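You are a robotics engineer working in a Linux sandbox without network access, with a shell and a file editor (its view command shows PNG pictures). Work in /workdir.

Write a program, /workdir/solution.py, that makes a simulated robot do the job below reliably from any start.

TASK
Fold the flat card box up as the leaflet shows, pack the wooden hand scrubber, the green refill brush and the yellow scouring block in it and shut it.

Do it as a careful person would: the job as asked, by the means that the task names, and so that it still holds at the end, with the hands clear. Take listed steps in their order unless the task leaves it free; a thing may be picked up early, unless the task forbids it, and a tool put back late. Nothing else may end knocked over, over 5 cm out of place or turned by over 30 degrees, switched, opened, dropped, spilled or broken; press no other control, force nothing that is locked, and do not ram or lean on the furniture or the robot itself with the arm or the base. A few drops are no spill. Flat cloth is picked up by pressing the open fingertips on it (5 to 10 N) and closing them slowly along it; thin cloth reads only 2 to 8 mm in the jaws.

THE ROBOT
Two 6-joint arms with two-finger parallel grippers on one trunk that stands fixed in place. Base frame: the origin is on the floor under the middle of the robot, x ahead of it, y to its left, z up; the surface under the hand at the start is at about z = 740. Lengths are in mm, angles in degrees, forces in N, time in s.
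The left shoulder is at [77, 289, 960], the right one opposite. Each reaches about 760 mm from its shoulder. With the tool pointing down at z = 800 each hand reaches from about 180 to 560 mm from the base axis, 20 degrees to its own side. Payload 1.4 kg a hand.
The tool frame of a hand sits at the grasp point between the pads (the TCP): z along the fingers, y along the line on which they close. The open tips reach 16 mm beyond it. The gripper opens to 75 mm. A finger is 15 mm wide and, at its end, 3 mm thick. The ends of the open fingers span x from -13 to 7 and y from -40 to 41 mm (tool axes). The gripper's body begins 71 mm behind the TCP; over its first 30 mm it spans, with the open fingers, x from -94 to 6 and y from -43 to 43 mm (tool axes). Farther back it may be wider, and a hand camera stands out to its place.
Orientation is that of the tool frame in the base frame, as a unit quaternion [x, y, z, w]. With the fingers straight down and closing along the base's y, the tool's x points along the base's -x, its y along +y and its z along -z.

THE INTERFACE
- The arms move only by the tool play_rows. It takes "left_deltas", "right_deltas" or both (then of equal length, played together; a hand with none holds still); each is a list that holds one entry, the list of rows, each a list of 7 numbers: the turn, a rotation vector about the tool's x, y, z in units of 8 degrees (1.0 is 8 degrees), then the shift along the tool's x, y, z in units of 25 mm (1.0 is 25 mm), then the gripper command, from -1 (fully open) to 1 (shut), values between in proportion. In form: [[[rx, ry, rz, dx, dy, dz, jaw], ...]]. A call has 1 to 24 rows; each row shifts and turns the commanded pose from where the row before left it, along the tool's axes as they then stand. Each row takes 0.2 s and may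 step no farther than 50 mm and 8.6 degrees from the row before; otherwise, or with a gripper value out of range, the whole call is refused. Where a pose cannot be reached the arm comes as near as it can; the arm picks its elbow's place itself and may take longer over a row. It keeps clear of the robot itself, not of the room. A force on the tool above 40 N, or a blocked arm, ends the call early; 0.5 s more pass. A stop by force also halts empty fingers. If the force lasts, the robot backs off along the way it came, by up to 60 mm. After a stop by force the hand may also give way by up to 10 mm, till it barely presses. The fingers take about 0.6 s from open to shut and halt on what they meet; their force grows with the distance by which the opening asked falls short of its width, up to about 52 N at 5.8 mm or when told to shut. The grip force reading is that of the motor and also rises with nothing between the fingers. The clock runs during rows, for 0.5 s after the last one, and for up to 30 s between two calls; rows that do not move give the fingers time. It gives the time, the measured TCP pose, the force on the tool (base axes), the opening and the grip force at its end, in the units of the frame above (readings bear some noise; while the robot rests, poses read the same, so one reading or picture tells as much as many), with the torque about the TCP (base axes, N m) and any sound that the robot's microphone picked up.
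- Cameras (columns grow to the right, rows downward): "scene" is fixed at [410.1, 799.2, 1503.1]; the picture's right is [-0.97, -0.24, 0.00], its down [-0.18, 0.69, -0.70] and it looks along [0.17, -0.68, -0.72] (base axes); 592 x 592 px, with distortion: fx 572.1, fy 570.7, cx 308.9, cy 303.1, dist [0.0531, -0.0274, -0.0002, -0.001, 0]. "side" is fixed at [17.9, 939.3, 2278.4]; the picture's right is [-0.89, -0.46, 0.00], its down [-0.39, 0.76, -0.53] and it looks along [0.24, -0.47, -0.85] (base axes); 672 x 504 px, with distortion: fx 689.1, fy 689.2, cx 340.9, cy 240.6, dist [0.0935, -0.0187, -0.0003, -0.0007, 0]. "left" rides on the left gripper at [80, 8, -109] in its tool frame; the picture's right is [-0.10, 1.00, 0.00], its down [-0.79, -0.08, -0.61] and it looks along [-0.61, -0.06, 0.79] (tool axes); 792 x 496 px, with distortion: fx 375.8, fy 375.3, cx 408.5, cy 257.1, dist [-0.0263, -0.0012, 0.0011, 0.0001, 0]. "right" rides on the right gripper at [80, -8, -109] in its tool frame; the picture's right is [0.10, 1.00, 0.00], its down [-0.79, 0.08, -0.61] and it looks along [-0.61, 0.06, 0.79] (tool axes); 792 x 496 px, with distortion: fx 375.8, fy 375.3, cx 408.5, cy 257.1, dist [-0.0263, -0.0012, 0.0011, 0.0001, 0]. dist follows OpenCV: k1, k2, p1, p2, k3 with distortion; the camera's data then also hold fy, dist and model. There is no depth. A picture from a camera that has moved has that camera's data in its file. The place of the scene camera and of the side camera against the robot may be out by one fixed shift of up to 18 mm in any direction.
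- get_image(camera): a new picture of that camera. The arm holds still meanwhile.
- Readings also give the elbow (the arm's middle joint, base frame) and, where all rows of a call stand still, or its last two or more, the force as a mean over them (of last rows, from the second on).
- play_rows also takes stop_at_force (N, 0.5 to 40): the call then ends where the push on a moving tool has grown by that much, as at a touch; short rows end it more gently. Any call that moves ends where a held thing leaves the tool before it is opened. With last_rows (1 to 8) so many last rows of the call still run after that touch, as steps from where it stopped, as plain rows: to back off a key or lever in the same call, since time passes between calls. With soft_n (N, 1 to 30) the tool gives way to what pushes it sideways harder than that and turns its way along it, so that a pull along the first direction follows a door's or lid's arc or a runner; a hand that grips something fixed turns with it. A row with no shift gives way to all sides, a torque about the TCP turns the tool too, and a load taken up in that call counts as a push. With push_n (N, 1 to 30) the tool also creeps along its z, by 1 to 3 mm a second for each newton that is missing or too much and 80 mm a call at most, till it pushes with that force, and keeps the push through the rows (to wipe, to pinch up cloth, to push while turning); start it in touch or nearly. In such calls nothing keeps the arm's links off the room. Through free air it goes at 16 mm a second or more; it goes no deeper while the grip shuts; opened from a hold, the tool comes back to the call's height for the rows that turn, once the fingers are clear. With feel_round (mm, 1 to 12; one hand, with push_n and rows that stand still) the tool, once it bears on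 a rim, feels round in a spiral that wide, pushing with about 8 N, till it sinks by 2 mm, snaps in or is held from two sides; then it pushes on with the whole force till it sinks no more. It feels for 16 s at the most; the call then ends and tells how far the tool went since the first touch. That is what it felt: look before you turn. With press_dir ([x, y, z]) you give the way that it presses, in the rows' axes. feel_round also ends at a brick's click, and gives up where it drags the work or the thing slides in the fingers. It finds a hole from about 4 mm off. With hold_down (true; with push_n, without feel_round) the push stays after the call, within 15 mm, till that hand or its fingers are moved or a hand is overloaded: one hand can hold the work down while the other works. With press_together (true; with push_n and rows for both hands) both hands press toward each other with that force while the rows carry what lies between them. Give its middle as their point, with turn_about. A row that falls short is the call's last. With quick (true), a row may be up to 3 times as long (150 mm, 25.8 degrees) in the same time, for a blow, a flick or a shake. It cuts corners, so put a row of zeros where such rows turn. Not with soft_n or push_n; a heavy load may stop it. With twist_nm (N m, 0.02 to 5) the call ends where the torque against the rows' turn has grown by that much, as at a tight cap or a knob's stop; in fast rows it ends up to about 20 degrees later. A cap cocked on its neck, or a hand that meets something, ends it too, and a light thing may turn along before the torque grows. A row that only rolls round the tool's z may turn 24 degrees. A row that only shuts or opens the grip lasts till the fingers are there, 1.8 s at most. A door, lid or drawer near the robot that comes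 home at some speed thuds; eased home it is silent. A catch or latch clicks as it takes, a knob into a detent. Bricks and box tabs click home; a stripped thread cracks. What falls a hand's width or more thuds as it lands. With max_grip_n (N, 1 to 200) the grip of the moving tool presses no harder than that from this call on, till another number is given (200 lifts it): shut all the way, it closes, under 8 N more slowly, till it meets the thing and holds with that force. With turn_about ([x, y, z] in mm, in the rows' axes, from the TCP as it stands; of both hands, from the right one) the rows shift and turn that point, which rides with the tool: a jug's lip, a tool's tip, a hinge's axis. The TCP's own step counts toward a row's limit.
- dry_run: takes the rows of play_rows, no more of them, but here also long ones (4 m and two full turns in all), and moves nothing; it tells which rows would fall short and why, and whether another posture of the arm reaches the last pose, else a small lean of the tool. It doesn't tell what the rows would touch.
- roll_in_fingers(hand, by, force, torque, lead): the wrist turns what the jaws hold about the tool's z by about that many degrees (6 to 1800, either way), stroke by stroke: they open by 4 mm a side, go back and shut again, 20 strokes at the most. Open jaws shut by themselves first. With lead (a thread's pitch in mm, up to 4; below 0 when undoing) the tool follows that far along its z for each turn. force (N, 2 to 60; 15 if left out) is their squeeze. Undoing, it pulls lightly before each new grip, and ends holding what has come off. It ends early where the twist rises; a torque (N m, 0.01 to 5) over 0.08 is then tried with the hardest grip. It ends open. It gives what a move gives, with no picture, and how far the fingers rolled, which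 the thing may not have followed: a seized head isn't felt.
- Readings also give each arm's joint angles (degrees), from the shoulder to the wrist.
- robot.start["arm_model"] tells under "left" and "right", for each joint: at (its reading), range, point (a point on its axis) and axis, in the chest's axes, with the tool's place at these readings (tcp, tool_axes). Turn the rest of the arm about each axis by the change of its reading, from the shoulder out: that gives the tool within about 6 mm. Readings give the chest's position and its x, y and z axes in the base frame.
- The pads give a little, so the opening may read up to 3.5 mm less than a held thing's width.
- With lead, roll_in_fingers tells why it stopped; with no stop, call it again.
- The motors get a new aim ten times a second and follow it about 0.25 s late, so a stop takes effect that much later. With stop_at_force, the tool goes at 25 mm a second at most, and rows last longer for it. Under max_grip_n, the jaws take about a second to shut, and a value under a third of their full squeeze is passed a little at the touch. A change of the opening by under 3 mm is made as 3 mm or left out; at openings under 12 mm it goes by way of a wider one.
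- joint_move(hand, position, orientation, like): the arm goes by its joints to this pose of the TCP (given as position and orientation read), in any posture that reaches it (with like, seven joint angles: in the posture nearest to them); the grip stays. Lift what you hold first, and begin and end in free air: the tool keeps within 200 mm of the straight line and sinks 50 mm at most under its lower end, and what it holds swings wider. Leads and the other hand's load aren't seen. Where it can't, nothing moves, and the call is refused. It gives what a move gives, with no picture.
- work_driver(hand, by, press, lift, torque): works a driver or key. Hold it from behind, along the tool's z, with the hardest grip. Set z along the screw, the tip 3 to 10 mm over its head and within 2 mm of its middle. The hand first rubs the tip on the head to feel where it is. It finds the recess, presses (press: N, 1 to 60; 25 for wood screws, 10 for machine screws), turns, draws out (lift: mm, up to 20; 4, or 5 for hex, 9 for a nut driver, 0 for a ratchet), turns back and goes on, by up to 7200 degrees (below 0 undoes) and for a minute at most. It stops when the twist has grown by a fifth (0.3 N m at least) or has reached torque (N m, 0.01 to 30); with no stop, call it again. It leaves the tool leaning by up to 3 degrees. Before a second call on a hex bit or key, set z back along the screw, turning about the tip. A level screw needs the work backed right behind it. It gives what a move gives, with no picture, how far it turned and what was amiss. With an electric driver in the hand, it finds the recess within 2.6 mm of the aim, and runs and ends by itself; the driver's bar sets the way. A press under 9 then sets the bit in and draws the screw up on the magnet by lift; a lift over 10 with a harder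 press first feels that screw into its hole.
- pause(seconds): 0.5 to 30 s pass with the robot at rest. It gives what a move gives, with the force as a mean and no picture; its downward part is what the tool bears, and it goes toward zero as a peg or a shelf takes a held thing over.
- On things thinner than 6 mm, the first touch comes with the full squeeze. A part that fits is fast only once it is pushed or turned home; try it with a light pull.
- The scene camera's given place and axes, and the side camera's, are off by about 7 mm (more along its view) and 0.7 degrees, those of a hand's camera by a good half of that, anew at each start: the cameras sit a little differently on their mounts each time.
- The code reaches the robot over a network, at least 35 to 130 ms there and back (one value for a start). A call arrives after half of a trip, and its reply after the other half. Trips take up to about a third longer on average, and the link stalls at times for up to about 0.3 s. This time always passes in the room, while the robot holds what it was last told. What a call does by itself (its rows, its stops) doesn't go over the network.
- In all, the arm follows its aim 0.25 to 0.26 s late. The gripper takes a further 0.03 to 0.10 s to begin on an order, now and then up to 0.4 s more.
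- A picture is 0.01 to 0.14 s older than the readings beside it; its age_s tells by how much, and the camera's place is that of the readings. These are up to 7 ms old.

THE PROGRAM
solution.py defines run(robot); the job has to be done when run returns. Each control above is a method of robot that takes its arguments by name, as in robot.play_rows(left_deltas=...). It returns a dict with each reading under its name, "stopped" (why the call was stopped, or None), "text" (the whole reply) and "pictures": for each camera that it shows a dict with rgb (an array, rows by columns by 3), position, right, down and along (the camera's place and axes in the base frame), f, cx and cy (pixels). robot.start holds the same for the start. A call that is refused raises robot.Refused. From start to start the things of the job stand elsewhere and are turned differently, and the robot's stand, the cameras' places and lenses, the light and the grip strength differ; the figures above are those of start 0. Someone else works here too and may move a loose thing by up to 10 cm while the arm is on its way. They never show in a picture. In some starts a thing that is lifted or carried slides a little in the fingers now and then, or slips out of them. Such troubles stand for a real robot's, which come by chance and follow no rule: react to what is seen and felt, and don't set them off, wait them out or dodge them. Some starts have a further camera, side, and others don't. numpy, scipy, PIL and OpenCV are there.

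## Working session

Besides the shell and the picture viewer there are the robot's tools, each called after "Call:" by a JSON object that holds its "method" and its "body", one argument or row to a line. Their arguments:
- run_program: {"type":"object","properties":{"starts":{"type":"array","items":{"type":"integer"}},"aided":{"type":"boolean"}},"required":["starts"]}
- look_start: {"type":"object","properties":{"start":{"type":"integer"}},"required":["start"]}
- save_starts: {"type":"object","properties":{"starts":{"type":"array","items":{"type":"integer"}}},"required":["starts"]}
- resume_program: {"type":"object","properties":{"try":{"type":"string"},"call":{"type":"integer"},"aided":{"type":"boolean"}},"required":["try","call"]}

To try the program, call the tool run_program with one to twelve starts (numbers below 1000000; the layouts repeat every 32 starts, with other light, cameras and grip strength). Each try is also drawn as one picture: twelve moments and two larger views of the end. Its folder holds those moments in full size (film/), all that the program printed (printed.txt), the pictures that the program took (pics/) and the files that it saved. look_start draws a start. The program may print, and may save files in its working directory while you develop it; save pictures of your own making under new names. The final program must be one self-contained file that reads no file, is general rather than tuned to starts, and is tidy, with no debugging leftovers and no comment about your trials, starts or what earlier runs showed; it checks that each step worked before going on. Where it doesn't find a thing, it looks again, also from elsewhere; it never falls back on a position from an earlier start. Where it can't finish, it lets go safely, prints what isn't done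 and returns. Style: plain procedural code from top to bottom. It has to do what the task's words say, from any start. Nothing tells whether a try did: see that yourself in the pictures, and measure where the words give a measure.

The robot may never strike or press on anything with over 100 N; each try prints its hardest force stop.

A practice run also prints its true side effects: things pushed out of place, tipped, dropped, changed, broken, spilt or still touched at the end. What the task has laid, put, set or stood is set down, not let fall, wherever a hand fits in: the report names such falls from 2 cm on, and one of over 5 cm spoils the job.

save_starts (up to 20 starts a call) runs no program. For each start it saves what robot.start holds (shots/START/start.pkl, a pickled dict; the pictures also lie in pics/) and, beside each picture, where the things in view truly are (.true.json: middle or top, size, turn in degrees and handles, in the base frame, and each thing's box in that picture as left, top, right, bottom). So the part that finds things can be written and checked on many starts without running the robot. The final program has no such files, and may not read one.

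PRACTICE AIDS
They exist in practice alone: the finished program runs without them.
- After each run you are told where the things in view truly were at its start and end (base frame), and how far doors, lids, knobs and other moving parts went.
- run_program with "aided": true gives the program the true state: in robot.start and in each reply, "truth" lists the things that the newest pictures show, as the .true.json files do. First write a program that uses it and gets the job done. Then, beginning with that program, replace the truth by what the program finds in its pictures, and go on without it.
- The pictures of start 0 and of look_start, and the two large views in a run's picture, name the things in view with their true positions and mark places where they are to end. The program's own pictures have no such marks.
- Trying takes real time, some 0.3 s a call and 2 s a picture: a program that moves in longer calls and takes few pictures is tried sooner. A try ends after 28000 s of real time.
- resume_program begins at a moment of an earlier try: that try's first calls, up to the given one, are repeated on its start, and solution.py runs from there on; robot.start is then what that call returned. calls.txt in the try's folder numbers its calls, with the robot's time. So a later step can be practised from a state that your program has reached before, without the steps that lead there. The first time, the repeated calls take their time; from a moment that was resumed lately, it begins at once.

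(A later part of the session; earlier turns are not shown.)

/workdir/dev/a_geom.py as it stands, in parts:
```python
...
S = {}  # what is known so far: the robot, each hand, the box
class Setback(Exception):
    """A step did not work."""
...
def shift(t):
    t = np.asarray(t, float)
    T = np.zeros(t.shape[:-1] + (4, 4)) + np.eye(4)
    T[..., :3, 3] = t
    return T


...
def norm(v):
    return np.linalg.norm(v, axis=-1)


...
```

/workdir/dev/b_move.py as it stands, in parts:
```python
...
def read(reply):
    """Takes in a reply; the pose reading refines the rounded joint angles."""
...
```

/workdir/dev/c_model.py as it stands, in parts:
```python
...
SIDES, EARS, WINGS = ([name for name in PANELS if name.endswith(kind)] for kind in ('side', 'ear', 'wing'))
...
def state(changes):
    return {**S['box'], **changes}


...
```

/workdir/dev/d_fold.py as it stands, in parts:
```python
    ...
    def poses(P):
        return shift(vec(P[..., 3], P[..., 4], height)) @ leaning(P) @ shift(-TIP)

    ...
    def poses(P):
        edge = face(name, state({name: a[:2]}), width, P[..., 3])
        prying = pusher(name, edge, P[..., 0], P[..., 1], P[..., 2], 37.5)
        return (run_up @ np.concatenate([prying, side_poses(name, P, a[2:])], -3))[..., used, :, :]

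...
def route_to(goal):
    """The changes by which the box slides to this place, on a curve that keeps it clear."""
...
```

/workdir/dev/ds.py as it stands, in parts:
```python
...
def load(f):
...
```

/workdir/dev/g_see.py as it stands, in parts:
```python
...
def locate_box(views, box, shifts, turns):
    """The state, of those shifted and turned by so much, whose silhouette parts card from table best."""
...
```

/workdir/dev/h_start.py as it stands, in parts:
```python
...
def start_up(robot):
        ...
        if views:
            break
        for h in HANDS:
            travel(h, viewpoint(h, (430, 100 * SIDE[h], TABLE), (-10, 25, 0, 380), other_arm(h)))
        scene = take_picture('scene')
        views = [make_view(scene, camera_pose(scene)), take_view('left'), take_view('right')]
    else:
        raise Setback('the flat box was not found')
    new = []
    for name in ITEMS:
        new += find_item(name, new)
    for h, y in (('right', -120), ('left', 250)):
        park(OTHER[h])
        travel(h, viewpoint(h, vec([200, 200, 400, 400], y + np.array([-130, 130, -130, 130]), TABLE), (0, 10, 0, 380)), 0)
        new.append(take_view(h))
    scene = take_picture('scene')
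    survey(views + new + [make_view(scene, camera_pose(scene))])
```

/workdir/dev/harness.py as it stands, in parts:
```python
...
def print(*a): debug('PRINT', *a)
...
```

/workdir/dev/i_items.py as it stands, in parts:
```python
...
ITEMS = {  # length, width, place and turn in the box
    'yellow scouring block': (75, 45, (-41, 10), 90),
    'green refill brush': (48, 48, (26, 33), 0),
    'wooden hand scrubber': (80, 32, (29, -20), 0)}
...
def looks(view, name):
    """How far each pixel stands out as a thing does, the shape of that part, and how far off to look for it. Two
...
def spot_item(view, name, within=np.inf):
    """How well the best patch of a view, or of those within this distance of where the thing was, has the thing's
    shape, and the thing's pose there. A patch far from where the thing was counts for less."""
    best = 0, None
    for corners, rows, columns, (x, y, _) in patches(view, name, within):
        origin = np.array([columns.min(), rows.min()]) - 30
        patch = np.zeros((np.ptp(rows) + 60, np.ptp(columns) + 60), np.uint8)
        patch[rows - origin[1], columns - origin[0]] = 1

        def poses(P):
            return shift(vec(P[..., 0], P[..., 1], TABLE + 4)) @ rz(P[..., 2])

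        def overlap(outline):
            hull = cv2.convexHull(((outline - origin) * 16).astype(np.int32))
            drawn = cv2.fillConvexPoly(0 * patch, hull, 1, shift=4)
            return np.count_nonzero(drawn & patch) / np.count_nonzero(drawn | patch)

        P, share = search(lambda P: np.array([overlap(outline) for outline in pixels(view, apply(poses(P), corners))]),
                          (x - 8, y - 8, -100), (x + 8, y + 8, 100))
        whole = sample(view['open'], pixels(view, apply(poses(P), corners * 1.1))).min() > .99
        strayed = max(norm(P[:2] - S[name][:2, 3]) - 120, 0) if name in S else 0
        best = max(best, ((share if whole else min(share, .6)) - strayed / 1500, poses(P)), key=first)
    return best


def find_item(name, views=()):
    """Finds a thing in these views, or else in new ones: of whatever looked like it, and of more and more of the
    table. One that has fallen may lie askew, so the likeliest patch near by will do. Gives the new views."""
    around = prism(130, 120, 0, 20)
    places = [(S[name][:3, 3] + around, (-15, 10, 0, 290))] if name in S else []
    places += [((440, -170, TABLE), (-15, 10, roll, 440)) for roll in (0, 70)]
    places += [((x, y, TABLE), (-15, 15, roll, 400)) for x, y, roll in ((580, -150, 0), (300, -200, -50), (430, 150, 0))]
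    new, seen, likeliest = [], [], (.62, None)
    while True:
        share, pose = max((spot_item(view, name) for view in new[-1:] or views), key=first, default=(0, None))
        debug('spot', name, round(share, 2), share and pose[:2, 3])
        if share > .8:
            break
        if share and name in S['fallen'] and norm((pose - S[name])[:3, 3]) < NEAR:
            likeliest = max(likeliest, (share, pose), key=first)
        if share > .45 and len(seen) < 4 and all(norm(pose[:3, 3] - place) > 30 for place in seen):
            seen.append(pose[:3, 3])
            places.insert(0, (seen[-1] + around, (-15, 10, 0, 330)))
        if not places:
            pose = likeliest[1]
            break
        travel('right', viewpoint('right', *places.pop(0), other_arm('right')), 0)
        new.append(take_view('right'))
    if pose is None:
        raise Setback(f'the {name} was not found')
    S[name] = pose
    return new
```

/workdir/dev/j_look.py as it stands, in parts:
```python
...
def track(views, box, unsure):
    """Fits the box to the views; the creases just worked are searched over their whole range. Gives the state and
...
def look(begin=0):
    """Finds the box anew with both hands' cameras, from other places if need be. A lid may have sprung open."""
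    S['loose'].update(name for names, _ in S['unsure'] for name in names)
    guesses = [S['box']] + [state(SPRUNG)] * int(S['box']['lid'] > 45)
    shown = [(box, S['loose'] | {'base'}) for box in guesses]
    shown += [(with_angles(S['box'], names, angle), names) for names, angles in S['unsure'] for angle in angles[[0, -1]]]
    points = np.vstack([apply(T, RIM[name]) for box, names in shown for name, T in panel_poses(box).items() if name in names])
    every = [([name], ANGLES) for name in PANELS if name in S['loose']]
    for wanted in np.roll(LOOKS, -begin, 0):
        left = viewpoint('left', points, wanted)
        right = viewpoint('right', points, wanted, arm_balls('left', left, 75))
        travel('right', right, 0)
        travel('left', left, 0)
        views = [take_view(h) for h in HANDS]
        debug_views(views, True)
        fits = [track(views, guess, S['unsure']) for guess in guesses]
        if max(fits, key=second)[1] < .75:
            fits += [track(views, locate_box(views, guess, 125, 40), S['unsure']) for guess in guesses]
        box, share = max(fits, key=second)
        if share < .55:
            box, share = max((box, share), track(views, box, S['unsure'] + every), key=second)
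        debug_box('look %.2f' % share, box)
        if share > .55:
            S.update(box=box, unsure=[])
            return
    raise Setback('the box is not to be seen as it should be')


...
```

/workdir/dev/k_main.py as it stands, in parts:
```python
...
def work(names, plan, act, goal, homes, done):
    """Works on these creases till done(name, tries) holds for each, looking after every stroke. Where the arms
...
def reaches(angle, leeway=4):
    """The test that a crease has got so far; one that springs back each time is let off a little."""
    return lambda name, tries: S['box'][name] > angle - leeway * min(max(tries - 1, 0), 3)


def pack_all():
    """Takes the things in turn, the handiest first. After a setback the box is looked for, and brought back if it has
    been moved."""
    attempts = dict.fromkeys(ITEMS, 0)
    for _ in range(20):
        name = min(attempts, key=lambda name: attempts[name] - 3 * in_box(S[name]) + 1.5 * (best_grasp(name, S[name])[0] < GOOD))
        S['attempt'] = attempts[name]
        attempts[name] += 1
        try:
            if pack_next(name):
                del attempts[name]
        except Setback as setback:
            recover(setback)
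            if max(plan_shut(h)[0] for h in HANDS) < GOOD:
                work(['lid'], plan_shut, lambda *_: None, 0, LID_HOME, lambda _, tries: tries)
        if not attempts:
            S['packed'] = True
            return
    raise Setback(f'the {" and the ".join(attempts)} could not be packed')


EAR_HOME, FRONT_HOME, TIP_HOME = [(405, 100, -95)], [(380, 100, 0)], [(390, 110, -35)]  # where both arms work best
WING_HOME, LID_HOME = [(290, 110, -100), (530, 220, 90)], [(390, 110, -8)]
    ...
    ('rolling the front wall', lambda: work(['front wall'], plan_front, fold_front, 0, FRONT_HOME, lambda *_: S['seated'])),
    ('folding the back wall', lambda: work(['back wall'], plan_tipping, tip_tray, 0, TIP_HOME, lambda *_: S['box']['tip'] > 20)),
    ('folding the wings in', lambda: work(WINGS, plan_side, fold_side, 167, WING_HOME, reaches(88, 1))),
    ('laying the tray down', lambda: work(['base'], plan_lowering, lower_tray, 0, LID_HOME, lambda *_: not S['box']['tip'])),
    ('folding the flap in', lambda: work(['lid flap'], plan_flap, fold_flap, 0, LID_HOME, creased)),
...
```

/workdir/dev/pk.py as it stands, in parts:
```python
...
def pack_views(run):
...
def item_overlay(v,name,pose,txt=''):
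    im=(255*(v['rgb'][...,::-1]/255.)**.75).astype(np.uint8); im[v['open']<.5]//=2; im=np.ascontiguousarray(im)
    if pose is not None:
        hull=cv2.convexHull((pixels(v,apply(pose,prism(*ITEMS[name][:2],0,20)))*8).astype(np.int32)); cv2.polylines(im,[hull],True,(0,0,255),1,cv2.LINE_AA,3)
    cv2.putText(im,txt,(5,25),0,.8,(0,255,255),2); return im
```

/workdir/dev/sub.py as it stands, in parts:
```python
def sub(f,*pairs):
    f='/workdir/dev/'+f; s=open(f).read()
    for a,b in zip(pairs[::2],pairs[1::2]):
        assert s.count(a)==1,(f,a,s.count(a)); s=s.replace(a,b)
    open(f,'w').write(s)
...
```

```bash
cd /workdir/dev && sed -n 330,660p d_fold.py; cat f_shut.py
```

```text
    return value + held, h, P, spot, end


def plan_front(h, name, _):
    """Where there is no room to reach the whole roll, the wall is only raised at first: then it needs less."""
    plans = [plan_roll(h, name, ROLLED)]
    if plans[0][0] < GOOD and not roll_begin():
        value, *how = plan_roll(h, name, RAISED)
        plans.append((value + GOOD, *how))
    return max(plans, key=first)


def fold_front(name, _, h, P, spot, end):
    """Raises the front wall, rolls the inner wall over it and seats the tabs. A wall that has sprung back half rolled
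    is stood up again by the outer finger."""
    out, begin = outward(name), roll_begin()
    hold(OTHER[h], spot, (1 + more_push()) * out)
    approach(h, roll_start(P, begin)[0], 70, ROLL[begin, 5])
    start, = roll_start(P, begin)
    S['unsure'] = [(FRONT, RAISED_STATES if begin < RAISED else ROLLED_STATES)]
    if face('inner wall', S['box'], 50.7)[2] < TABLE + 9 and not begin:
        a = np.linspace(0, 22, 13)
        pry(h, name, P, face('inner wall', state(dict.fromkeys(FRONT, a)), 50.7, P[3]), np.interp(a, [2, 10], [10.8, 8.8]))
        go(h, stand_off(h, start, 50), gap=0)
    go(h, start, exact=True)
    go(h, roll_poses(P, begin), step=5)
    force = 2
    for k in range(begin, end):
        steps = k + np.arange(1, 7) / 6
        poses, gaps = roll_poses(P, steps), roll_state(steps)[3]
        if k < RAISED:
            servo(h, poses, gaps, most=9)
        else:
            S['unsure'] = [(FRONT, ROLLED_STATES)]
            # The wall is only just kept upright: pressed inward, it would swing the ears into the inner wall's way.
            inward = -np.outer(np.interp(steps, [4, 6, 8], [3, .5, 3.5]), out)
            force = push(h, poses, np.tile(-UP, (6, 1)), min(force, 5) if k == 9 else force, gaps, 17, beside=inward)
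            for _ in range(2):
                if (true_pose(h) - poses[-1])[2, 3] > 4 and force < 17:
                    force = push(h, poses[-1:], -UP[None], force, most=17, beside=inward[-1:])
        show('k%d %.0fN gap %.0f' % (k + 1, force, opening(h)), h, TIP, h if k in ROLL_SHOWS else None)
    if end == ROLLED:
        seat_tabs(h, pusher(name, face(name, state({name: 90}), 11, P[3], -5), 0, P[1], P[2], 0))
    else:
        steps = np.linspace(end, 2.5, 10)
        ease_off(h, roll_poses(P, steps), roll_state(steps)[3])
        back_off(h, 60)
        S['box'].update(zip(FRONT, (46, 12, 4)))
        S['unsure'] = [(FRONT, RAISED_STATES[np.abs(RAISED_STATES[:, 0] - 22) > 16])]
    let_go(OTHER[h])


def unload(h):
    follow(h, joints(h, true_pose(h)[None]))


def strip(h, foot, grip):
    """Squeezes the two walls together at their foot, then draws the inner one down in a light grip."""
    q = joints(h, foot)
    for gap in (27, 21, 27):
        above = (true_pose(h) - foot)[2, 3]
        if above > 6:
            follow(h, [q] * 3, [gap], load_for(h, q, -min(above / 2, 9) * UP))
            show('down %d' % gap, h)
    unload(h)
    set_gap(h, 0)
    show('squeezed gap %.1f' % opening(h), h, TIP, h)
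    if opening(h) < 5:
        raise Setback('the inner wall is not between the fingers')
    set_gap(h, 0, grip)
    q = joints(h, true_pose(h))
    for force in (10, 16, 22):
        follow(h, [q] * 3, load=load_for(h, q, -force * UP))
        show('strip %d gap %.1f grip %.0f' % (force, opening(h), S['reply'][h + '_gripper_force']), h, TIP, h)


def seat_tabs(h, foot):
    """Strips the inner wall down till its tabs are heard to click into their slots, and once more to press them home.
    If the wall has stood by itself since it was last stripped, and no sound comes, they have gone in unheard."""
    stood = S['box']['front wall'] > 80
    for count, grip in enumerate((10, 14, 7, 12, 14)):
        try:
            strip(h, foot, 14 if S['seated'] else grip)
        except Setback as setback:
            print(setback)
        unload(h)
        if S['seated'] or opening(h) < 5 and S['clicks'] < 2:
            break
        S['box'].update(SEATED)
        if S['clicks'] >= 2 or stood and count > 2:
            S['box'].update(dict.fromkeys(SIDES, 90))
            S.update(seated=True, unsure=[], loose=set())
        set_gap(h, 16)
        go(h, shift(3 * UP) @ foot, step=5, exact=True)
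    set_gap(h, 30)
    back_off(h, 65)


# ---------------------------------------------------------------- moving a panel, or the box, in a pinch

UPRIGHT = 93


def pinch_poses(name, boxes, P):
    """The fingers on both faces of a panel. The parameters: the tips' distance from its crease, their place along
    the crease, the tool's lean along it, and which way round the hand is."""
    return (plane(name, boxes) @ shift(vec(P[..., 0], P[..., 1], 0)) @ rz(P[..., 2] - 90) @ rx(90)
            @ rz(180 * (P[..., 3] > 0)) @ shift(-TIP))


def plan_pinch(h, name, changes, radius=30, room=45, lean=55):
    boxes = stages(changes, np.r_[0, np.linspace(0, len(changes), 3 * len(changes) + 1)])
    gaps = np.r_[40, np.full(3 * len(changes) + 1, 3)]
    P, value = plan_stroke(h, lambda P: pinch_poses(name, boxes, P), gaps, boxes, (radius, -room, -lean, -1),
                           (radius, room, lean, 1), lambda P: (P[:, 1] / 150)**2 + (P[:, 2] / 120)**2, [name])
    return value, h, name, P


def lead(h, name, P, changes):
    """Pinches a panel, takes it through these changes of the box and lets it go."""
    away = 55 / cosd(P[2])
    approach(h, pinch_poses(name, S['box'], P), away, 40)
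    go(h, pinch_poses(name, S['box'], P), exact=True)
    set_gap(h, 0)
    for change in changes:
        ends = pinch_poses(name, stages([change], [0, 1]), P)
        n = int(max(norm((ends[1] - ends[0])[:3, 3]) / 9, norm(turn_of(inv(ends[0]) @ ends[1])) / 3.5)) + 2
        boxes = stages([change], np.arange(1, n + 1) / n)
        for part in np.array_split(np.arange(n), n // 8 + 1):
            if opening(h) < 1:
                raise Setback(f'the {name} is not between the fingers')
            servo(h, pinch_poses(name, boxes, P)[part], most=6, down=2.5, gain=.6)
            S['box'] = {key: values[part[-1]] for key, values in boxes.items()}
    show('led', h)
    unload(h)
    set_gap(h, 30)
    back_off(h, away)


def standing_sides():
    return [name for name in SIDES if S['box'][name] > 55]


def plan_carry(changes, hands=HANDS):
    return max((plan_pinch(h, name, changes) for h in hands for name in standing_sides()), key=first)


def carry(changes, h, name, P):
    """Moves the box by a side wall. One that is still loose is left upright."""
    park(OTHER[h])
    if not S['seated']:
        changes, S['unsure'] = changes + [{name: UPRIGHT}], [([name], ANGLES[14:25])]
    lead(h, name, P, changes)


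def plan_upright(h, name, _):
    return plan_pinch(h, name, [{name: UPRIGHT}])


def set_upright(_, __, *how):
    """Folding its ears leaves a side leaning outward, and the ears too high for the front wall to roll over them."""
    carry([], *how)


def placed(places):
    return state(dict(zip(PLACE, np.moveaxis(places, -1, 0))))


def route_to(goal):
    """The changes by which the box slides to this place, on a curve that keeps it clear."""
    start = np.array([S['box'][key] for key in PLACE])
    way = np.r_[goal[:2] - start[:2], wrap(goal[2] - start[2])]

    def places(bulge, n):
        t = np.arange(1, n + 1)[:, None] / n
        return start + t * way + sind(180 * t) * bulge[..., None, :]

    def score(bulge):
        room = np.minimum(box_room(placed(places(bulge, 12))), 18)
        return room.min(1) + room.mean(1) - norm(bulge) / 25

    bulge, _ = search(score, (-120, -120, -30), (120, 160, 30))
    debug('  route', start, goal, bulge, box_room(placed(places(bulge, 12))).round())
    return [dict(zip(PLACE, place)) for place in places(bulge, 4 if norm(bulge) > 15 or abs(way[2]) > 40 else 2)]


def best_place(homes, turns, judge, value):
    """The place near a home that is judged best, or None if none beats the present one's value. The first home is
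    preferred. With no value given, any place will do that is well away from the present one."""
    box, best, unit, step = S['box'], None, np.array([1, 2, .5]), 10 if S['attempt'] else 20
    value, apart = (poor(), 40) if value is None else (value, 0)
    for rank, home in enumerate(homes):
        places = home + np.mgrid[-80:141:step, -100:201:step, -turns:turns + 1:8].reshape(3, -1).T
        places = places[(box_room(placed(places)) > 12) & (norm((places - [box[key] for key in PLACE]) / unit) > apart)]
        for _ in range(10):
            if value > GOOD - .6 * rank or not len(places):
                break
            place = places[norm((places - home) / unit).argmin()]
            places = places[norm((places - place) / unit) > 30]
            S['box'] = placed(place)
            judged, S['box'] = judge(), box
            debug('  place', place, round(judged, 2))
            if judged > value + .1:
                best, value = place, judged
    return best


def drag(goal):
    """Presses the open fingertips on the flat blank and slides it, without turning it."""
    way = (goal - blank_pose()[:3, 3]) * [1, 1, 0]
    t = np.linspace(0, 1, int(norm(way) / 30) + 2)[:, None]

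    def poses(P):
        return shift(t * way) @ blank_pose() @ shift(vec(P[..., 0], P[..., 1], CARD)) @ rz(P[..., 2]) @ DOWN @ shift(-TIP)

    P, value, h = max([(*plan_stroke(h, poses, 75, None, (-45, -40, -180), (45, 120, 180),
                                     lambda P: (norm(P[:, :2] - [0, 40]) / 150)**2), h) for h in HANDS], key=second)
    debug('  drag', h, way, P, round(value, 2))
    if value < poor():
        raise Setback('no hand can move the box from where it is')
    park(OTHER[h])
    approach(h, poses(P)[0], 70, 75)
    path, force = poses(P), -12 * UP
    go(h, backed(path[0], 5), exact=True)
    go(h, path[0], step=2, force=force)
    for T in [*path[1:], path[-1]]:
        q = line(h, T, 5)
        follow(h, q, load=load_for(h, q, force))
        force = force + .1 * (T - true_pose(h))[:3, 3] * [1, 1, 0]
    slid = true_pose(h) - path[0]
    S['box'].update(x=S['box']['x'] + slid[0, 3], y=S['box']['y'] + slid[1, 3])
    go(h, true_pose(h))
    back_off(h, 70)
    look()


def relocate(homes, judge, value):
    """Slides the box to where the next stroke can be made: by a side wall, with a new grip where one won't do."""
    if not standing_sides():
        goal = best_place([(470, max(S['box']['y'], 130), S['box']['yaw'])], 0, judge, value)
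        return goal is not None and drag(goal)
    goal = best_place(homes, 24, judge, value)
    changes = [] if goal is None else route_to(goal)
    while changes:
        plans = []
        for n in range(len(changes), 0, -1):
            plans.append((*plan_carry(changes[:n]), n))
            if plans[-1][0] > GOOD:
                break
        value, h, name, P, n = max(plans, key=first)
        debug('  carry', h, name, P, n, round(value, 2))
        if value < poor():
            raise Setback('no hand can move the box from where it is')
        carry(changes[:n], h, name, P)
        changes = changes[n:]
        look()


# ---------------------------------------------------------------- the back wall and the lid's flap

TIPPING = [{'tip': 92, 'back wall': 92}, {'tip': 38, 'back wall': 38}]
TIPPED = np.array([(tip * a, a) for tip in (0, 1) for a in ANGLES[:15]])  # the tray or the lid may be the one to lie
LID_UNSURE = [(['back wall'], ANGLES[:25]), (['lid'], ANGLES[:25]), (['lid flap'], np.arange(-28, 97, 4))]
CREASED = {'back wall': 39, 'lid': 30, 'lid flap': 45}
SPRUNG = {'back wall': 50, 'lid': 53, 'lid flap': 42}  # open again, after having been pressed down


def plan_tipping(h, *_):
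    return plan_carry(TIPPING, [h])


def tip_tray(_, __, *how):
    """Folds the back wall by tipping the tray onto it; the lid stays flat on the table for its wings' sake."""
    S['unsure'] = [(['tip', 'back wall'], TIPPED)]
    carry(TIPPING, *how)


def plan_lowering(h, *_):
    """The tray is laid down only on bare table, and where the lid can be shut."""
    value, *how = plan_carry([{'tip': 0}], [h])
    value += min(box_room(state({'tip': 0})) / 12 - 1, 0) * 2
    if value > poor():
        box, S['box'] = S['box'], state({'tip': 0, **CREASED})
        value, S['box'] = min(value, max(plan_shut(h)[0] for h in HANDS)), box
    return value, *how


def lower_tray(_, __, *how):
    S['unsure'] = [(['tip'], np.array([0, S['box']['tip']]))]
    carry([{'tip': 0}], *how)


def lid_slope():
    return S['box']['back wall'] + S['box']['lid']


def creasing():
    """The changes that crease lid and flap. A lid that has sunk back is bent farther the next time."""
    return [{'back wall': 45, 'lid': 25}, {'lid': 63 + 7 * min(S['attempt'], 2)}, {'back wall': 38, 'lid': 18, 'lid flap': 95}]


def plan_flap(h, name, _):
    """The other hand holds the base down; once the box is packed, by the scouring block."""
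    value, _, _, P = plan_pinch(h, name, creasing(), 18, 30, 40)
    boxes = stages(creasing(), np.arange(0, 3.1, .5))
    work = swept_balls(h, pinch_poses(name, boxes, P), 20)
    block = np.array(ITEMS['yellow scouring block'][2])
    where = (block - 8, block + 8, block, (300, 300), 21) if S['packed'] else ((-50, -40), (50, 30))
    spot, held = plan_hold(OTHER[h], work, boxes, *where) if value > poor() else (None, 0)
    return value + held, h, P, spot


def fold_flap(name, _, h, P, spot):
    """Creases lid and flap only so far that the flap will press on the inner wall and keep the lid shut."""
    hold(OTHER[h], spot)
    S['unsure'] = LID_UNSURE
    lead(h, name, P, creasing() + [{'back wall': 45, 'lid': 25, 'lid flap': 50}])
    S['box'].update(CREASED)
    let_go(OTHER[h])


def creased(name, tries):
    """The lid must stand high enough for a hand to get behind it."""
    return S['box'][name] > 28 - 2 * tries and lid_slope() > 52 - 2 * tries


# ---------------------------------------------------------------- shutting the lid

ASTRIDE = 56  # opening with one fingertip on the lid and one behind the back wall
SHUTTING = [{'back wall': 90, 'lid': 45}, {'lid': 62}, {'lid flap': 80}, {'lid': 64, 'lid flap': 106}, {'lid': 76},
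            {'lid': 90, 'lid flap': 90}]


def astride_poses(P, k):
    """The parameters: lean along the crease, which finger, place along the crease."""
    box = stages(SHUTTING, k)
    tilt = np.degrees(np.arccos(np.clip((1 + 50 * sind(box['lid'])) / (ASTRIDE + 1.2), 0, 1)))
    tilt = np.where(np.asarray(k) < 2, np.interp(k, [0, 2], [np.clip(115 - lid_slope(), 55, 75), 38]), tilt)
    return pusher('lid', face('lid', box, 50, P[..., 2], .5), tilt, P[..., 0], P[..., 1], -ASTRIDE / 2 - 1.2)


def tuck_poses(P, k):
    """The fingertips go well into the flap's place, as the back wall gives way. The parameters: lean along the crease,
    which way round the hand is, place along the crease, tilt."""
    points = face('lid flap', stages(SHUTTING, k), 28, P[..., 2], np.interp(k, [2, 4, 5], [1, -4, -1.5]))
    return pusher('lid', points, P[..., 3], P[..., 0], P[..., 1], 0)


def plan_shut(h, *_):
    """This hand lowers the lid; the other one backs the front wall and then tucks the flap in."""
    k, late = np.array([0, 1, 2, 5.]), np.array([2, 3, 4, 5.])
    P, value = plan_stroke(h, lambda P: astride_poses(P, k), ASTRIDE, stages(SHUTTING, k), (-20, -1, -15), (20, 1, 15),
                           lambda P: (P[:, 0] / 40)**2 + (P[:, 2] / 60)**2)
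    if value < poor():
        return value, h
    work = swept_balls(h, astride_poses(P, k), ASTRIDE, -8 * outward('lid') - 5 * UP)
    Q, tuck = plan_stroke(OTHER[h], lambda Q: tuck_poses(Q, late), 0, stages(SHUTTING, late), (-30, -1, -15, -50),
                          (30, 1, 15, -20), lambda Q: (((Q - [0, 0, 0, -30]) / 60)**2).sum(1), other=work)
    spot, held = plan_hold(OTHER[h], work, stages(SHUTTING, [0, 1, 1.5, 2]), (-10, -86), (10, -86), (0, -86), height=0)
    return value + tuck + held / 2, h, P, Q, spot


def press_lid(h, P, finger, ks, force, most):
    for k in ks:
        force = push(h, astride_poses(P, k), plane('lid', stages(SHUTTING, k))[:, :3, 2], force, most=most, point=finger)
        debug(' [k%.1f %.1fN]' % (k[-1], force), end='')
    show('lid', h, finger, OTHER[h])
    if force > .6 * most:
        raise Setback('the lid does not go down')


def tuck_flap(h, P, Q, finger):
    """The other hand bends the flap in and takes the lid down with it, while this one backs the box. A flap that
    lands on the front wall is pushed farther in."""
    g, out, start = OTHER[h], outward('lid'), tuck_poses(Q, 2)
    travel(g, joints(g, stand_off(g, start, 50)), 0)
    go(g, backed(start, 5), exact=True)
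    force, deeper, (backing, _) = 0, 1.5 * (S['attempt'] % 3), split_load(h, S[h]['q'], S[h]['load'], finger)
    for k in np.linspace(2, 5, 37)[1:].reshape(-1, 3):
        slid = shift(out * (out @ (apply(true_pose(h), finger) - apply(astride_poses(P, k[0]), finger)) + deeper))
        ways = -plane('lid', stages(SHUTTING, k))[:, :3, 0]
        before, force = force, push(g, slid @ tuck_poses(Q, k), ways, force, most=11)
        deeper += 3 * (k[-1] > 4 and (true_pose(g) - tuck_poses(Q, k[-1]))[2, 3] > 5.5)
        path = joints(h, astride_poses(P, k))
        backing = backing - (force - before) * (ways[-1] @ out) * out
        follow(h, path, load=load_for(h, path, backing, finger), tail=1)
        give = np.radians(jacobian(h, path[-1], finger)[:3] @ load_for(h, path[-1], np.eye(3), finger).T)
        backing = backing + .5 * np.linalg.solve(give, lag(h, path[-1], finger))
        show('k%.2f %.1fN back %s' % (k[-1], force, blank_pose()[:3, :3].T @ backing), g, TIP, g if k[-1] in (3, 4, 5) else None)


def shut_lid(_, __, h, P, Q, spot):
    if S['box']['lid flap'] < 24:
        return work(['lid flap'], plan_flap, fold_flap, 0, LID_HOME, creased)
    g, out = OTHER[h], outward('lid')
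    finger = TIP - [0, (ASTRIDE / 2 + 1.2) * np.sign(P[1]), 0]
    hold(g, spot, force=14)
    behind = shift(-15 * plane('lid')[:3, 2])
    approach(h, behind @ astride_poses(P, 0), 40, ASTRIDE)
    S['unsure'] = LID_UNSURE
    go(h, behind @ astride_poses(P, 0), exact=True)
    go(h, astride_poses(P, 0), step=5)
    press_lid(h, P, finger, np.linspace(0, 2, 25)[1:].reshape(-1, 4), 1, 9)
    let_go(g)
    tuck_flap(h, P, Q, finger)
    S['box'].update({'back wall': 89, 'lid': 91, 'lid flap': 88})
    path = joints(h, astride_poses(P, np.array([5.1, 5.2])))
    follow(h, path, load=load_for(h, path, -5 * UP - 2 * out, finger))
    go(g, shift(10 * UP - 10 * out) @ true_pose(g), step=4)
    go(g, shift(70 * UP) @ true_pose(g))
    press_lid(h, P, finger, np.linspace(5.2, 6, 9)[1:].reshape(-1, 2), 5, 12)
    back_off(h, 50)


def is_shut(*_):
    return S['box']['back wall'] > 75 and lid_slope() > 160
```

```bash
cd /workdir/dev && cat > y5.py <<'E'
exec(open('/workdir/dev/pk.py').read())
name='wooden hand scrubber'
ims=[]
for i,(f,v) in enumerate(pack_views('070_start344')):
    if i<8: continue
    if i>15: break
    S[name]=shift([669,381,744.])
    a,p=spot_item(v,name)
    S[name]=shift([583,-165,744.])
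    b,q=spot_item(v,name)
    L=[c for c,_,_ in looks(v,name)]
    print(f,round(a,2),p is not None and p[:2,3],round(b,2),q is not None and q[:2,3])
    if i in (11,12,15): ims.append(np.hstack([cv2.resize(x,None,fx=.55,fy=.55) for x in [item_overlay(v,name,q,'%.2f %.2f'%(a,b))]+[cv2.cvtColor(np.uint8(np.clip(c*128,0,255)),cv2.COLOR_GRAY2BGR) for c in L]]))
cv2.imwrite('/tmp/a.png',np.vstack(ims))
E
python3 y5.py; ls ../runs/070_start344/pics | head -50 | grep png | tr '\n' ' '
```

```text
1137_right.png 0.57 [531.1 291.1] 0.46 [506.1 163.5]
1139_right.png 0.69 [537.5 270.4] 0.52 [471.3  47.9]
1141_right.png 0.59 [522.4 304.3] 0.6 [ 593.3 -215.8]
1143_right.png 0.65 [ 579.6 -164.4] 0.94 [ 579.6 -164.4]
1145_right.png 0.65 [ 583.  -165.3] 0.94 [ 583.  -165.3]
1148_right.png 0.65 [ 583.4 -167.2] 0.94 [ 583.4 -167.2]
1150_right.png 0.65 [ 576.2 -168.5] 0.94 [ 576.2 -168.5]
1152_right.png 0.66 [ 584.  -157.5] 0.94 [ 584.  -157.5]
000_left.png 000_right.png 000_scene.png 000_side.png 004_left.png 007_left.png 011_left.png 016_right.png 019_right.png 023_right.png 026_right.png 030_right.png 034_right.png 037_right.png 043_left.png 046_left.png 049_left.png 052_left.png 054_right.png 057_right.png 059_right.png 062_right.png 065_right.png 069_left.png 070_scene.png 
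```

View /tmp/a.png

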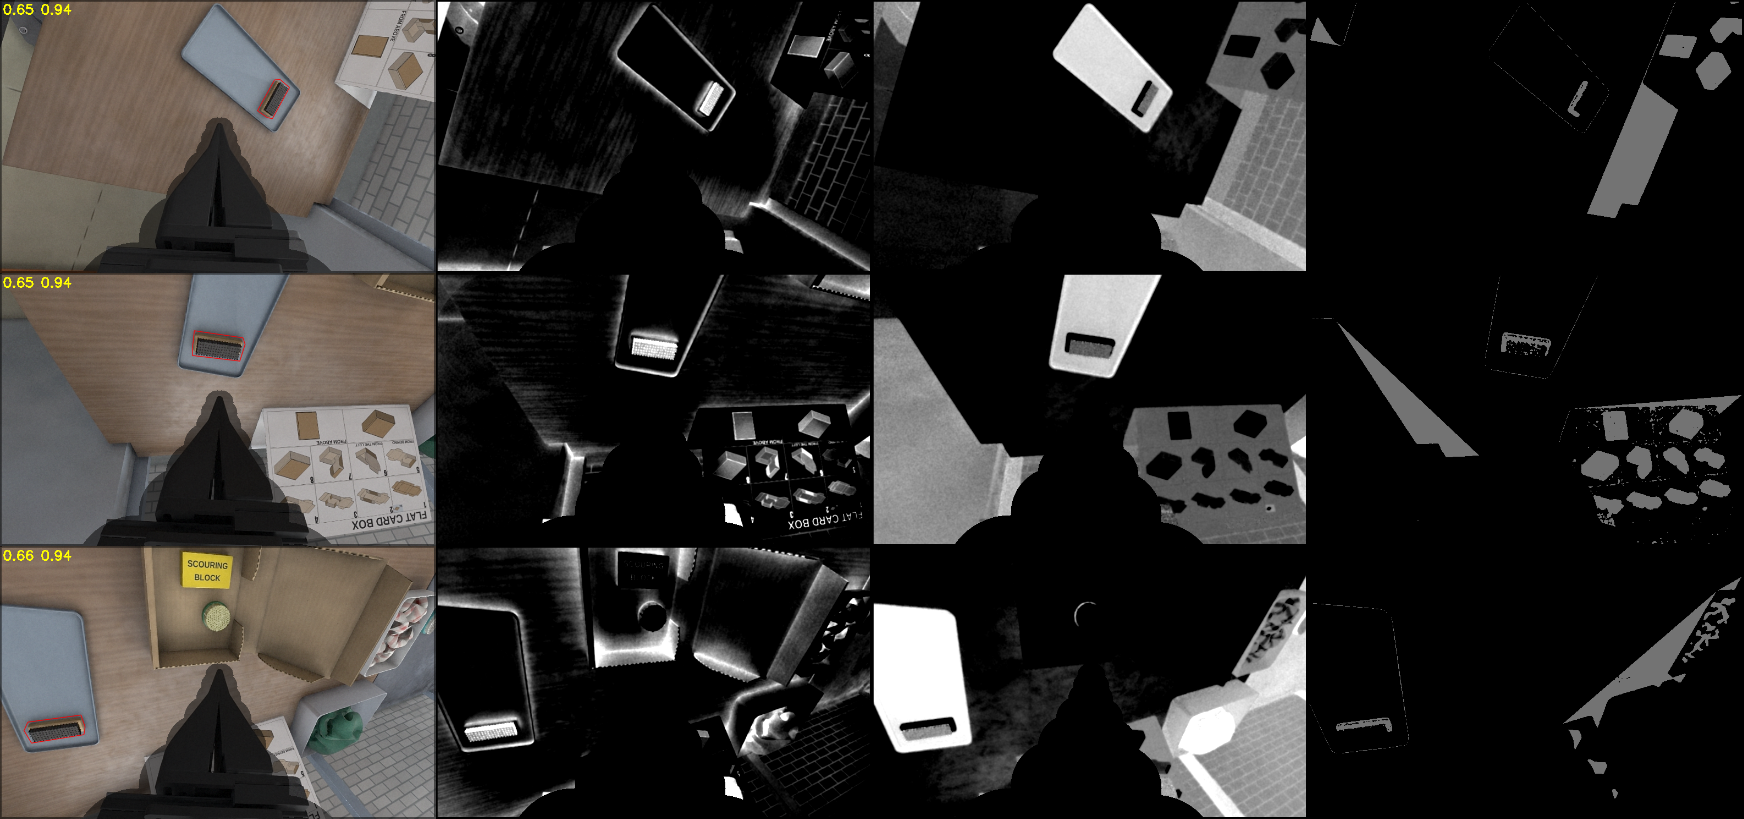

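```bash
cd /workdir/runs/070_start344/pics && python3 -c "
import cv2,numpy as np
I=[cv2.imread(f'{n}_right.png') for n in ('054','057','059','062')]
cv2.imwrite('/tmp/a.png',np.vstack([np.hstack(I[:2]),np.hstack(I[2:])]))"; cd /workdir; for r in runs/070_* runs/067_* runs/065_*; do echo $r $(sed -n '/^cal /,/^edge/p' $r/log.txt | grep spot | awk '{print substr($2,1,1), $5}' | tr '\n' ' '); done
```

```text
runs/070_start320 y 0 y 0.96 g 0.93 w 0.95
runs/070_start321 y 0 y 0.54 y 0.6 y 0.98 g 0.93 w 0.97
runs/070_start324 y 0 y 0.96 g 0.88 w 0.88
runs/070_start325 y 0 y 0.96 g 0.66 g 0.84 w 0.96
runs/070_start328 y 0 y 0.97 g 0.9 w 0.73 w 0.74 w 0.68 w 0.6 w 0.96
runs/070_start334 y 0 y 0 y 0.96 g 0.92 w 0.96
runs/070_start337 y 0 y 0.93 g 0.86 w 0.93
runs/070_start340 y 0 y 0.98 g 0.94 w 0.69 w 0.68 w 0.75 w 0.7 w 0.93
runs/070_start342 y 0 y 0.52 y 0.56 y 0.97 g 0.92 w 0.96
runs/070_start343 y 0 y 0.96 g 0.6 g 0.92 w 0.59 w 0.69 w 0.55 w 0.12 w 0.91
runs/070_start344 y 0 y 0.96 g 0.6 g 0.93 w 0.65 w 0.24 w 0.85
runs/070_start351 y 0 y 0.97 g 0.6 g 0.93 w 0.58 w 0 w 0.57 w 0.93
runs/067_start130 y 0 y 0.96 g 0.62 g 0.9 w 0.96
runs/067_start131 y 0 y 0.74 y 0.97 g 0.92 w 0.95
runs/067_start132 y 0 y 0.96 g 0.89 w 0.66 w 0 w 0.61 w 0.76 w 0.95
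runs/067_start133 y 0 y 0.97 g 0.7 g 0.66 g 0.67 g 0.9 w 0.97
runs/067_start134 y 0 y 0.98 g 0.91 w 0.94
runs/067_start135 y 0 y 0.6 y 0.98 g 0.96 w 0.96
runs/067_start136 y 0 y 0.97 g 0.89 w 0.72 w 0.51 w 0.52 w 0.69 w 0.86
runs/067_start137 y 0 y 0.6 y 0.98 g 0.91 w 0.95
runs/067_start142 y 0 y 0.38 y 0.97 g 0.93 w 0.9
runs/067_start145 y 0 y 0.94 g 0.86 w 0.85
runs/067_start151 y 0 y 0.98 g 0.6 g 0.93 w 0.6 w 0.94
runs/067_start160 y 0 y 0.96 g 0.93 w 0.96
runs/065_start100 y 0 y 0.97 g 0.9 w 0.88
runs/065_start101 y 0 y 0.96 g 0.66 g 0.9 w 0.97
runs/065_start110 y 0 y 0.52 y 0.55 y 0.95 g 0.92 w 0.96
runs/065_start112 y 0 y 0.97 g 0.65 g 0.92 w 0.97
runs/065_start113 y 0 y 0.93 g 0.85 w 0.71 w 0.93
runs/065_start116 y 0 y 0.98 g 0.95 w 0.79 w 0.83
runs/065_start118 y 0 y 0.38 y 0.96 g 0.92 w 0.93
runs/065_start119 y 0 y 0.97 g 0.6 g 0.92 w 0.57 w 0.94
runs/065_start120 y 0 y 0.95 g 0.9 w 0.34 w 0.31 w 0.96
runs/065_start127 y 0 y 0.97 g 0.58 g 0.55 g 0.58 g 0.93 w 0.96
runs/065_start128 y 0 y 0.96 g 0.93 w 0.96
runs/065_start129 y 0 y 0.54 y 0.6 y 0.98 g 0.94 w 0.97
```

View /tmp/a.png

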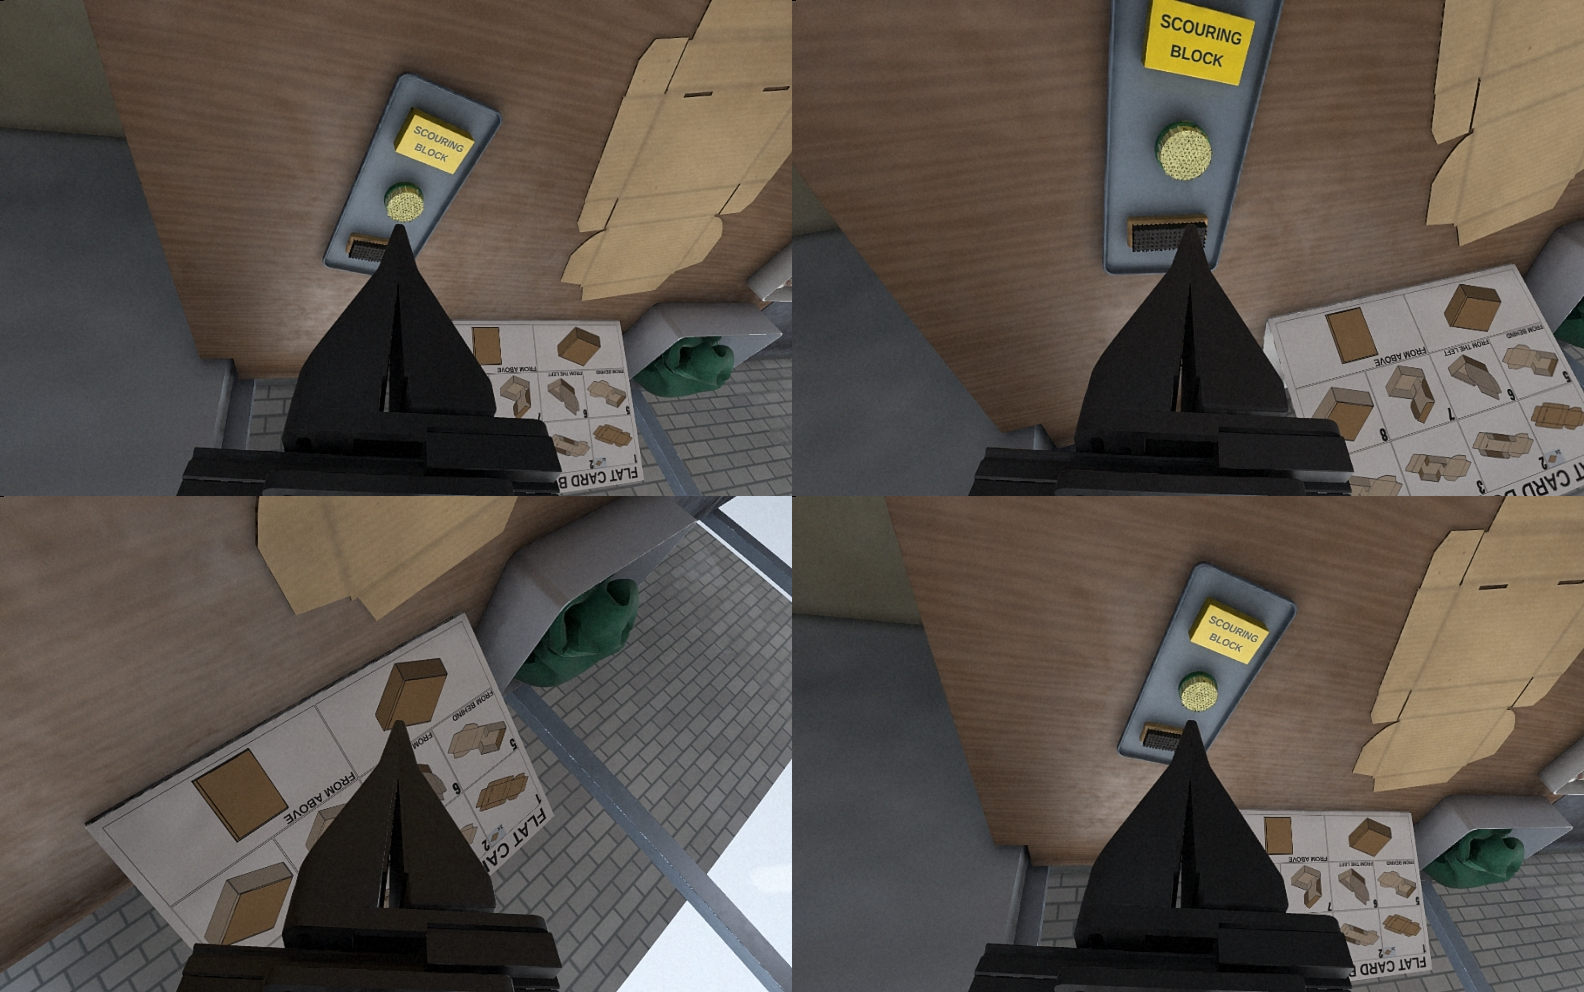

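```bash
cd /workdir && cp -r dev dev_bak_070 && cd dev && cat sub.py ds.py && cat > ed.py <<'E'
from sub import *
sub('i_items.py',
"""        strayed = max(norm(P[:2] - S[name][:2, 3]) - 120, 0) if name in S else 0
        best = max(best, ((share if whole else min(share, .6)) - strayed / 1500, poses(P)), key=first)
""",
"""        strayed = np.interp(norm(P[:2] - S[name][:2, 3]), [120, 270], [0, .1]) if name in S else 0
        best = max(best, ((share if whole else min(share, .6)) - strayed, poses(P)), key=first)
""",
"""    places = [(S[name][:3, 3] + around, (-15, 10, 0, 290))] if name in S else []
""",
"""    places = [(S[name][:3, 3] + k * around, (-15, 10, 0, 200 + 90 * k)) for k in (1, 2) if name in S]
""")
sub('h_start.py',
"""    new = []
    for name in ITEMS:
        new += find_item(name, new)
""",
"""    names = list(ITEMS)
    new = find_item(names[0])
    for before, name in zip(names, names[1:]):
        S[name] = S[before]  # looked for first beside the one just found
        new += find_item(name, new)
""")
sub('j_look.py',
'''from other places if need be. A lid may have sprung open."""''',
'''from other places if need be. A lid may have sprung open, and a
    tipped tray may have come down."""''',
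"""            fits += [track(views, locate_box(views, guess, 125, 40), S['unsure']) for guess in guesses]
""",
"""            others = [locate_box(views, guess, 125, 40) for guess in guesses] + [state({'tip': 0})] * bool(S['box']['tip'])
            fits += [track(views, guess, S['unsure']) for guess in others]
""")
sub('d_fold.py',
"""    changes = [] if goal is None else route_to(goal)
""",
"""    changes, tipped = [] if goal is None else route_to(goal), S['box']['tip']
""",
"""        changes = changes[n:]
        look()
""",
"""        changes = changes[n:]
        look()
        if tipped and not S['box']['tip']:
            raise Setback('the tipped tray has come down')
""")
sub('k_main.py',
"""def pack_all():""",
'''def fold_wings():
    """The wings are folded while the tray is tipped onto its back wall. If it comes down too soon, it is tipped again."""
    for _ in range(3):
        work(['back wall'], plan_tipping, tip_tray, 0, TIP_HOME, lambda *_: S['box']['tip'] > 20)
        work(WINGS, plan_side, fold_side, 167, WING_HOME, lambda *wing: not S['box']['tip'] or reaches(88, 1)(*wing))
        if all(S['box'][name] > 85 for name in WINGS):
            return
    raise Setback('the tray does not stay tipped')


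def pack_all():''',
"""    ('folding the back wall', lambda: work(['back wall'], plan_tipping, tip_tray, 0, TIP_HOME, lambda *_: S['box']['tip'] > 20)),
    ('folding the wings in', lambda: work(WINGS, plan_side, fold_side, 167, WING_HOME, reaches(88, 1))),
""",
"""    ('folding the back wall and the wings', fold_wings),
""")
E
python3 ed.py && cat > y6.py <<'E'
exec(open('/workdir/dev/ds.py').read())
E
cat ds.py
```

```text
def sub(f,*pairs):
    f='/workdir/dev/'+f; s=open(f).read()
    for a,b in zip(pairs[::2],pairs[1::2]):
        assert s.count(a)==1,(f,a,s.count(a)); s=s.replace(a,b)
    open(f,'w').write(s)
def cut(f,a,b,new):
    f='/workdir/dev/'+f; s=open(f).read(); i=s.index(a); j=s.index(b,i) if b else len(s)
    open(f,'w').write(s[:i]+new+s[j:])
exec(open('/workdir/dev/off.py').read())
import glob
SHORT = {'left side':'LS','right side':'RS','left front ear':'LF','right front ear':'RF','left back ear':'LB','right back ear':'RB','front wall':'FW','wall top':'WT','inner wall':'IW','back wall':'BW','lid':'LID','lid flap':'FL','left lid wing':'LW','right lid wing':'RW'}
def load(f):
    d=pickle.load(open(f,'rb')); S.update(d['S']); S['clutter']=[]
    S['reply']={h+'_finger_gap':S[h]['gap'] for h in HANDS}
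    V=[]
    for v in d['views']:
        v=dict(v,rgb=cv2.imdecode(v['png'],1)); V.append(make_view(v,v['pose']))
    now={n:d['truth']['flat card box '+n]['now'] for n in SHORT if 'flat card box '+n in d['truth']}
    return V,now,d
exec(open('/workdir/dev/off.py').read())
import glob
SHORT = {'left side':'LS','right side':'RS','left front ear':'LF','right front ear':'RF','left back ear':'LB','right back ear':'RB','front wall':'FW','wall top':'WT','inner wall':'IW','back wall':'BW','lid':'LID','lid flap':'FL','left lid wing':'LW','right lid wing':'RW'}
def load(f):
    d=pickle.load(open(f,'rb')); S.update(d['S']); S['clutter']=[]
    S['reply']={h+'_finger_gap':S[h]['gap'] for h in HANDS}
    V=[]
    for v in d['views']:
        v=dict(v,rgb=cv2.imdecode(v['png'],1)); V.append(make_view(v,v['pose']))
    now={n:d['truth']['flat card box '+n]['now'] for n in SHORT if 'flat card box '+n in d['truth']}
    return V,now,d
```

```bash
cd /workdir/dev && cat > y6.py <<'E'
exec(open('/workdir/dev/ds.py').read())
import re
F=['/workdir/runs/070_start337/v%03d.pkl'%n for n in (91,92,93)]
for L in sorted(glob.glob('/workdir/runs/0[67]*/log.txt')):
    for l in open(L):
        m=re.match(r'  #(\d+) look (0\.[5-7]\d) at .* err \[(.*?)\]',l)
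        if m and len(m.group(3).split())==4 and float(m.group(2))<.76: F.append(L[:-7]+'v%03d.pkl'%int(m.group(1)))
print(len(F))
for f in F[:3]+F[3:][-25:]:
    try: V,now,d=load(f)
    except Exception as e: print(f,e); continue
    a=track(V,S['box'],S['unsure']); b=track(V,state({'tip':0}),S['unsure'])
    print(f[14:],'%.2f tip %.0f | %.2f tip %.0f'%(a[1],a[0]['tip'],b[1],b[0]['tip']))
E
python3 y6.py
```

```text
26
070_start337/v091.pkl 0.03 tip 38 | 0.84 tip 0
070_start337/v092.pkl 0.08 tip 33 | 0.89 tip 0
070_start337/v093.pkl 0.13 tip 33 | 0.86 tip 0
061_start40/v063.pkl 0.69 tip 35 | 0.20 tip 0
061_start40/v067.pkl 0.75 tip 35 | 0.32 tip 0
061_start40/v070.pkl 0.75 tip 32 | 0.08 tip 0
063_start18/v058.pkl 0.72 tip 32 | 0.15 tip 0
063_start21/v069.pkl 0.71 tip 36 | 0.12 tip 0
063_start23/v054.pkl 0.67 tip 34 | 0.12 tip 0
063_start29/v063.pkl 0.75 tip 37 | 0.12 tip 0
064_start15/v055.pkl 0.75 tip 33 | 0.10 tip 0
064_start19/v067.pkl 0.71 tip 35 | 0.10 tip 0
064_start27/v060.pkl 0.75 tip 36 | 0.20 tip 0
064_start27/v064.pkl 0.71 tip 36 | 0.14 tip 0
064_start4/v062.pkl 0.75 tip 35 | 0.12 tip 0
064_start63/v058.pkl 0.68 tip 34 | 0.16 tip 0
064_start63/v062.pkl 0.71 tip 34 | 0.20 tip 0
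064_start67/v060.pkl 0.75 tip 36 | 0.12 tip 0
065_start100/v059.pkl 0.74 tip 39 | 0.10 tip 0
065_start120/v038.pkl 0.73 tip 36 | 0.12 tip 0
067_start132/v043.pkl 0.67 tip 35 | 0.15 tip 0
067_start132/v045.pkl 0.75 tip 36 | 0.18 tip 0
070_start324/v064.pkl 0.69 tip 36 | 0.13 tip 0
070_start334/v069.pkl 0.65 tip 34 | 0.17 tip 0
070_start340/v068.pkl 0.74 tip 34 | 0.12 tip 0
070_start343/v062.pkl 0.67 tip 33 | 0.07 tip 0
```

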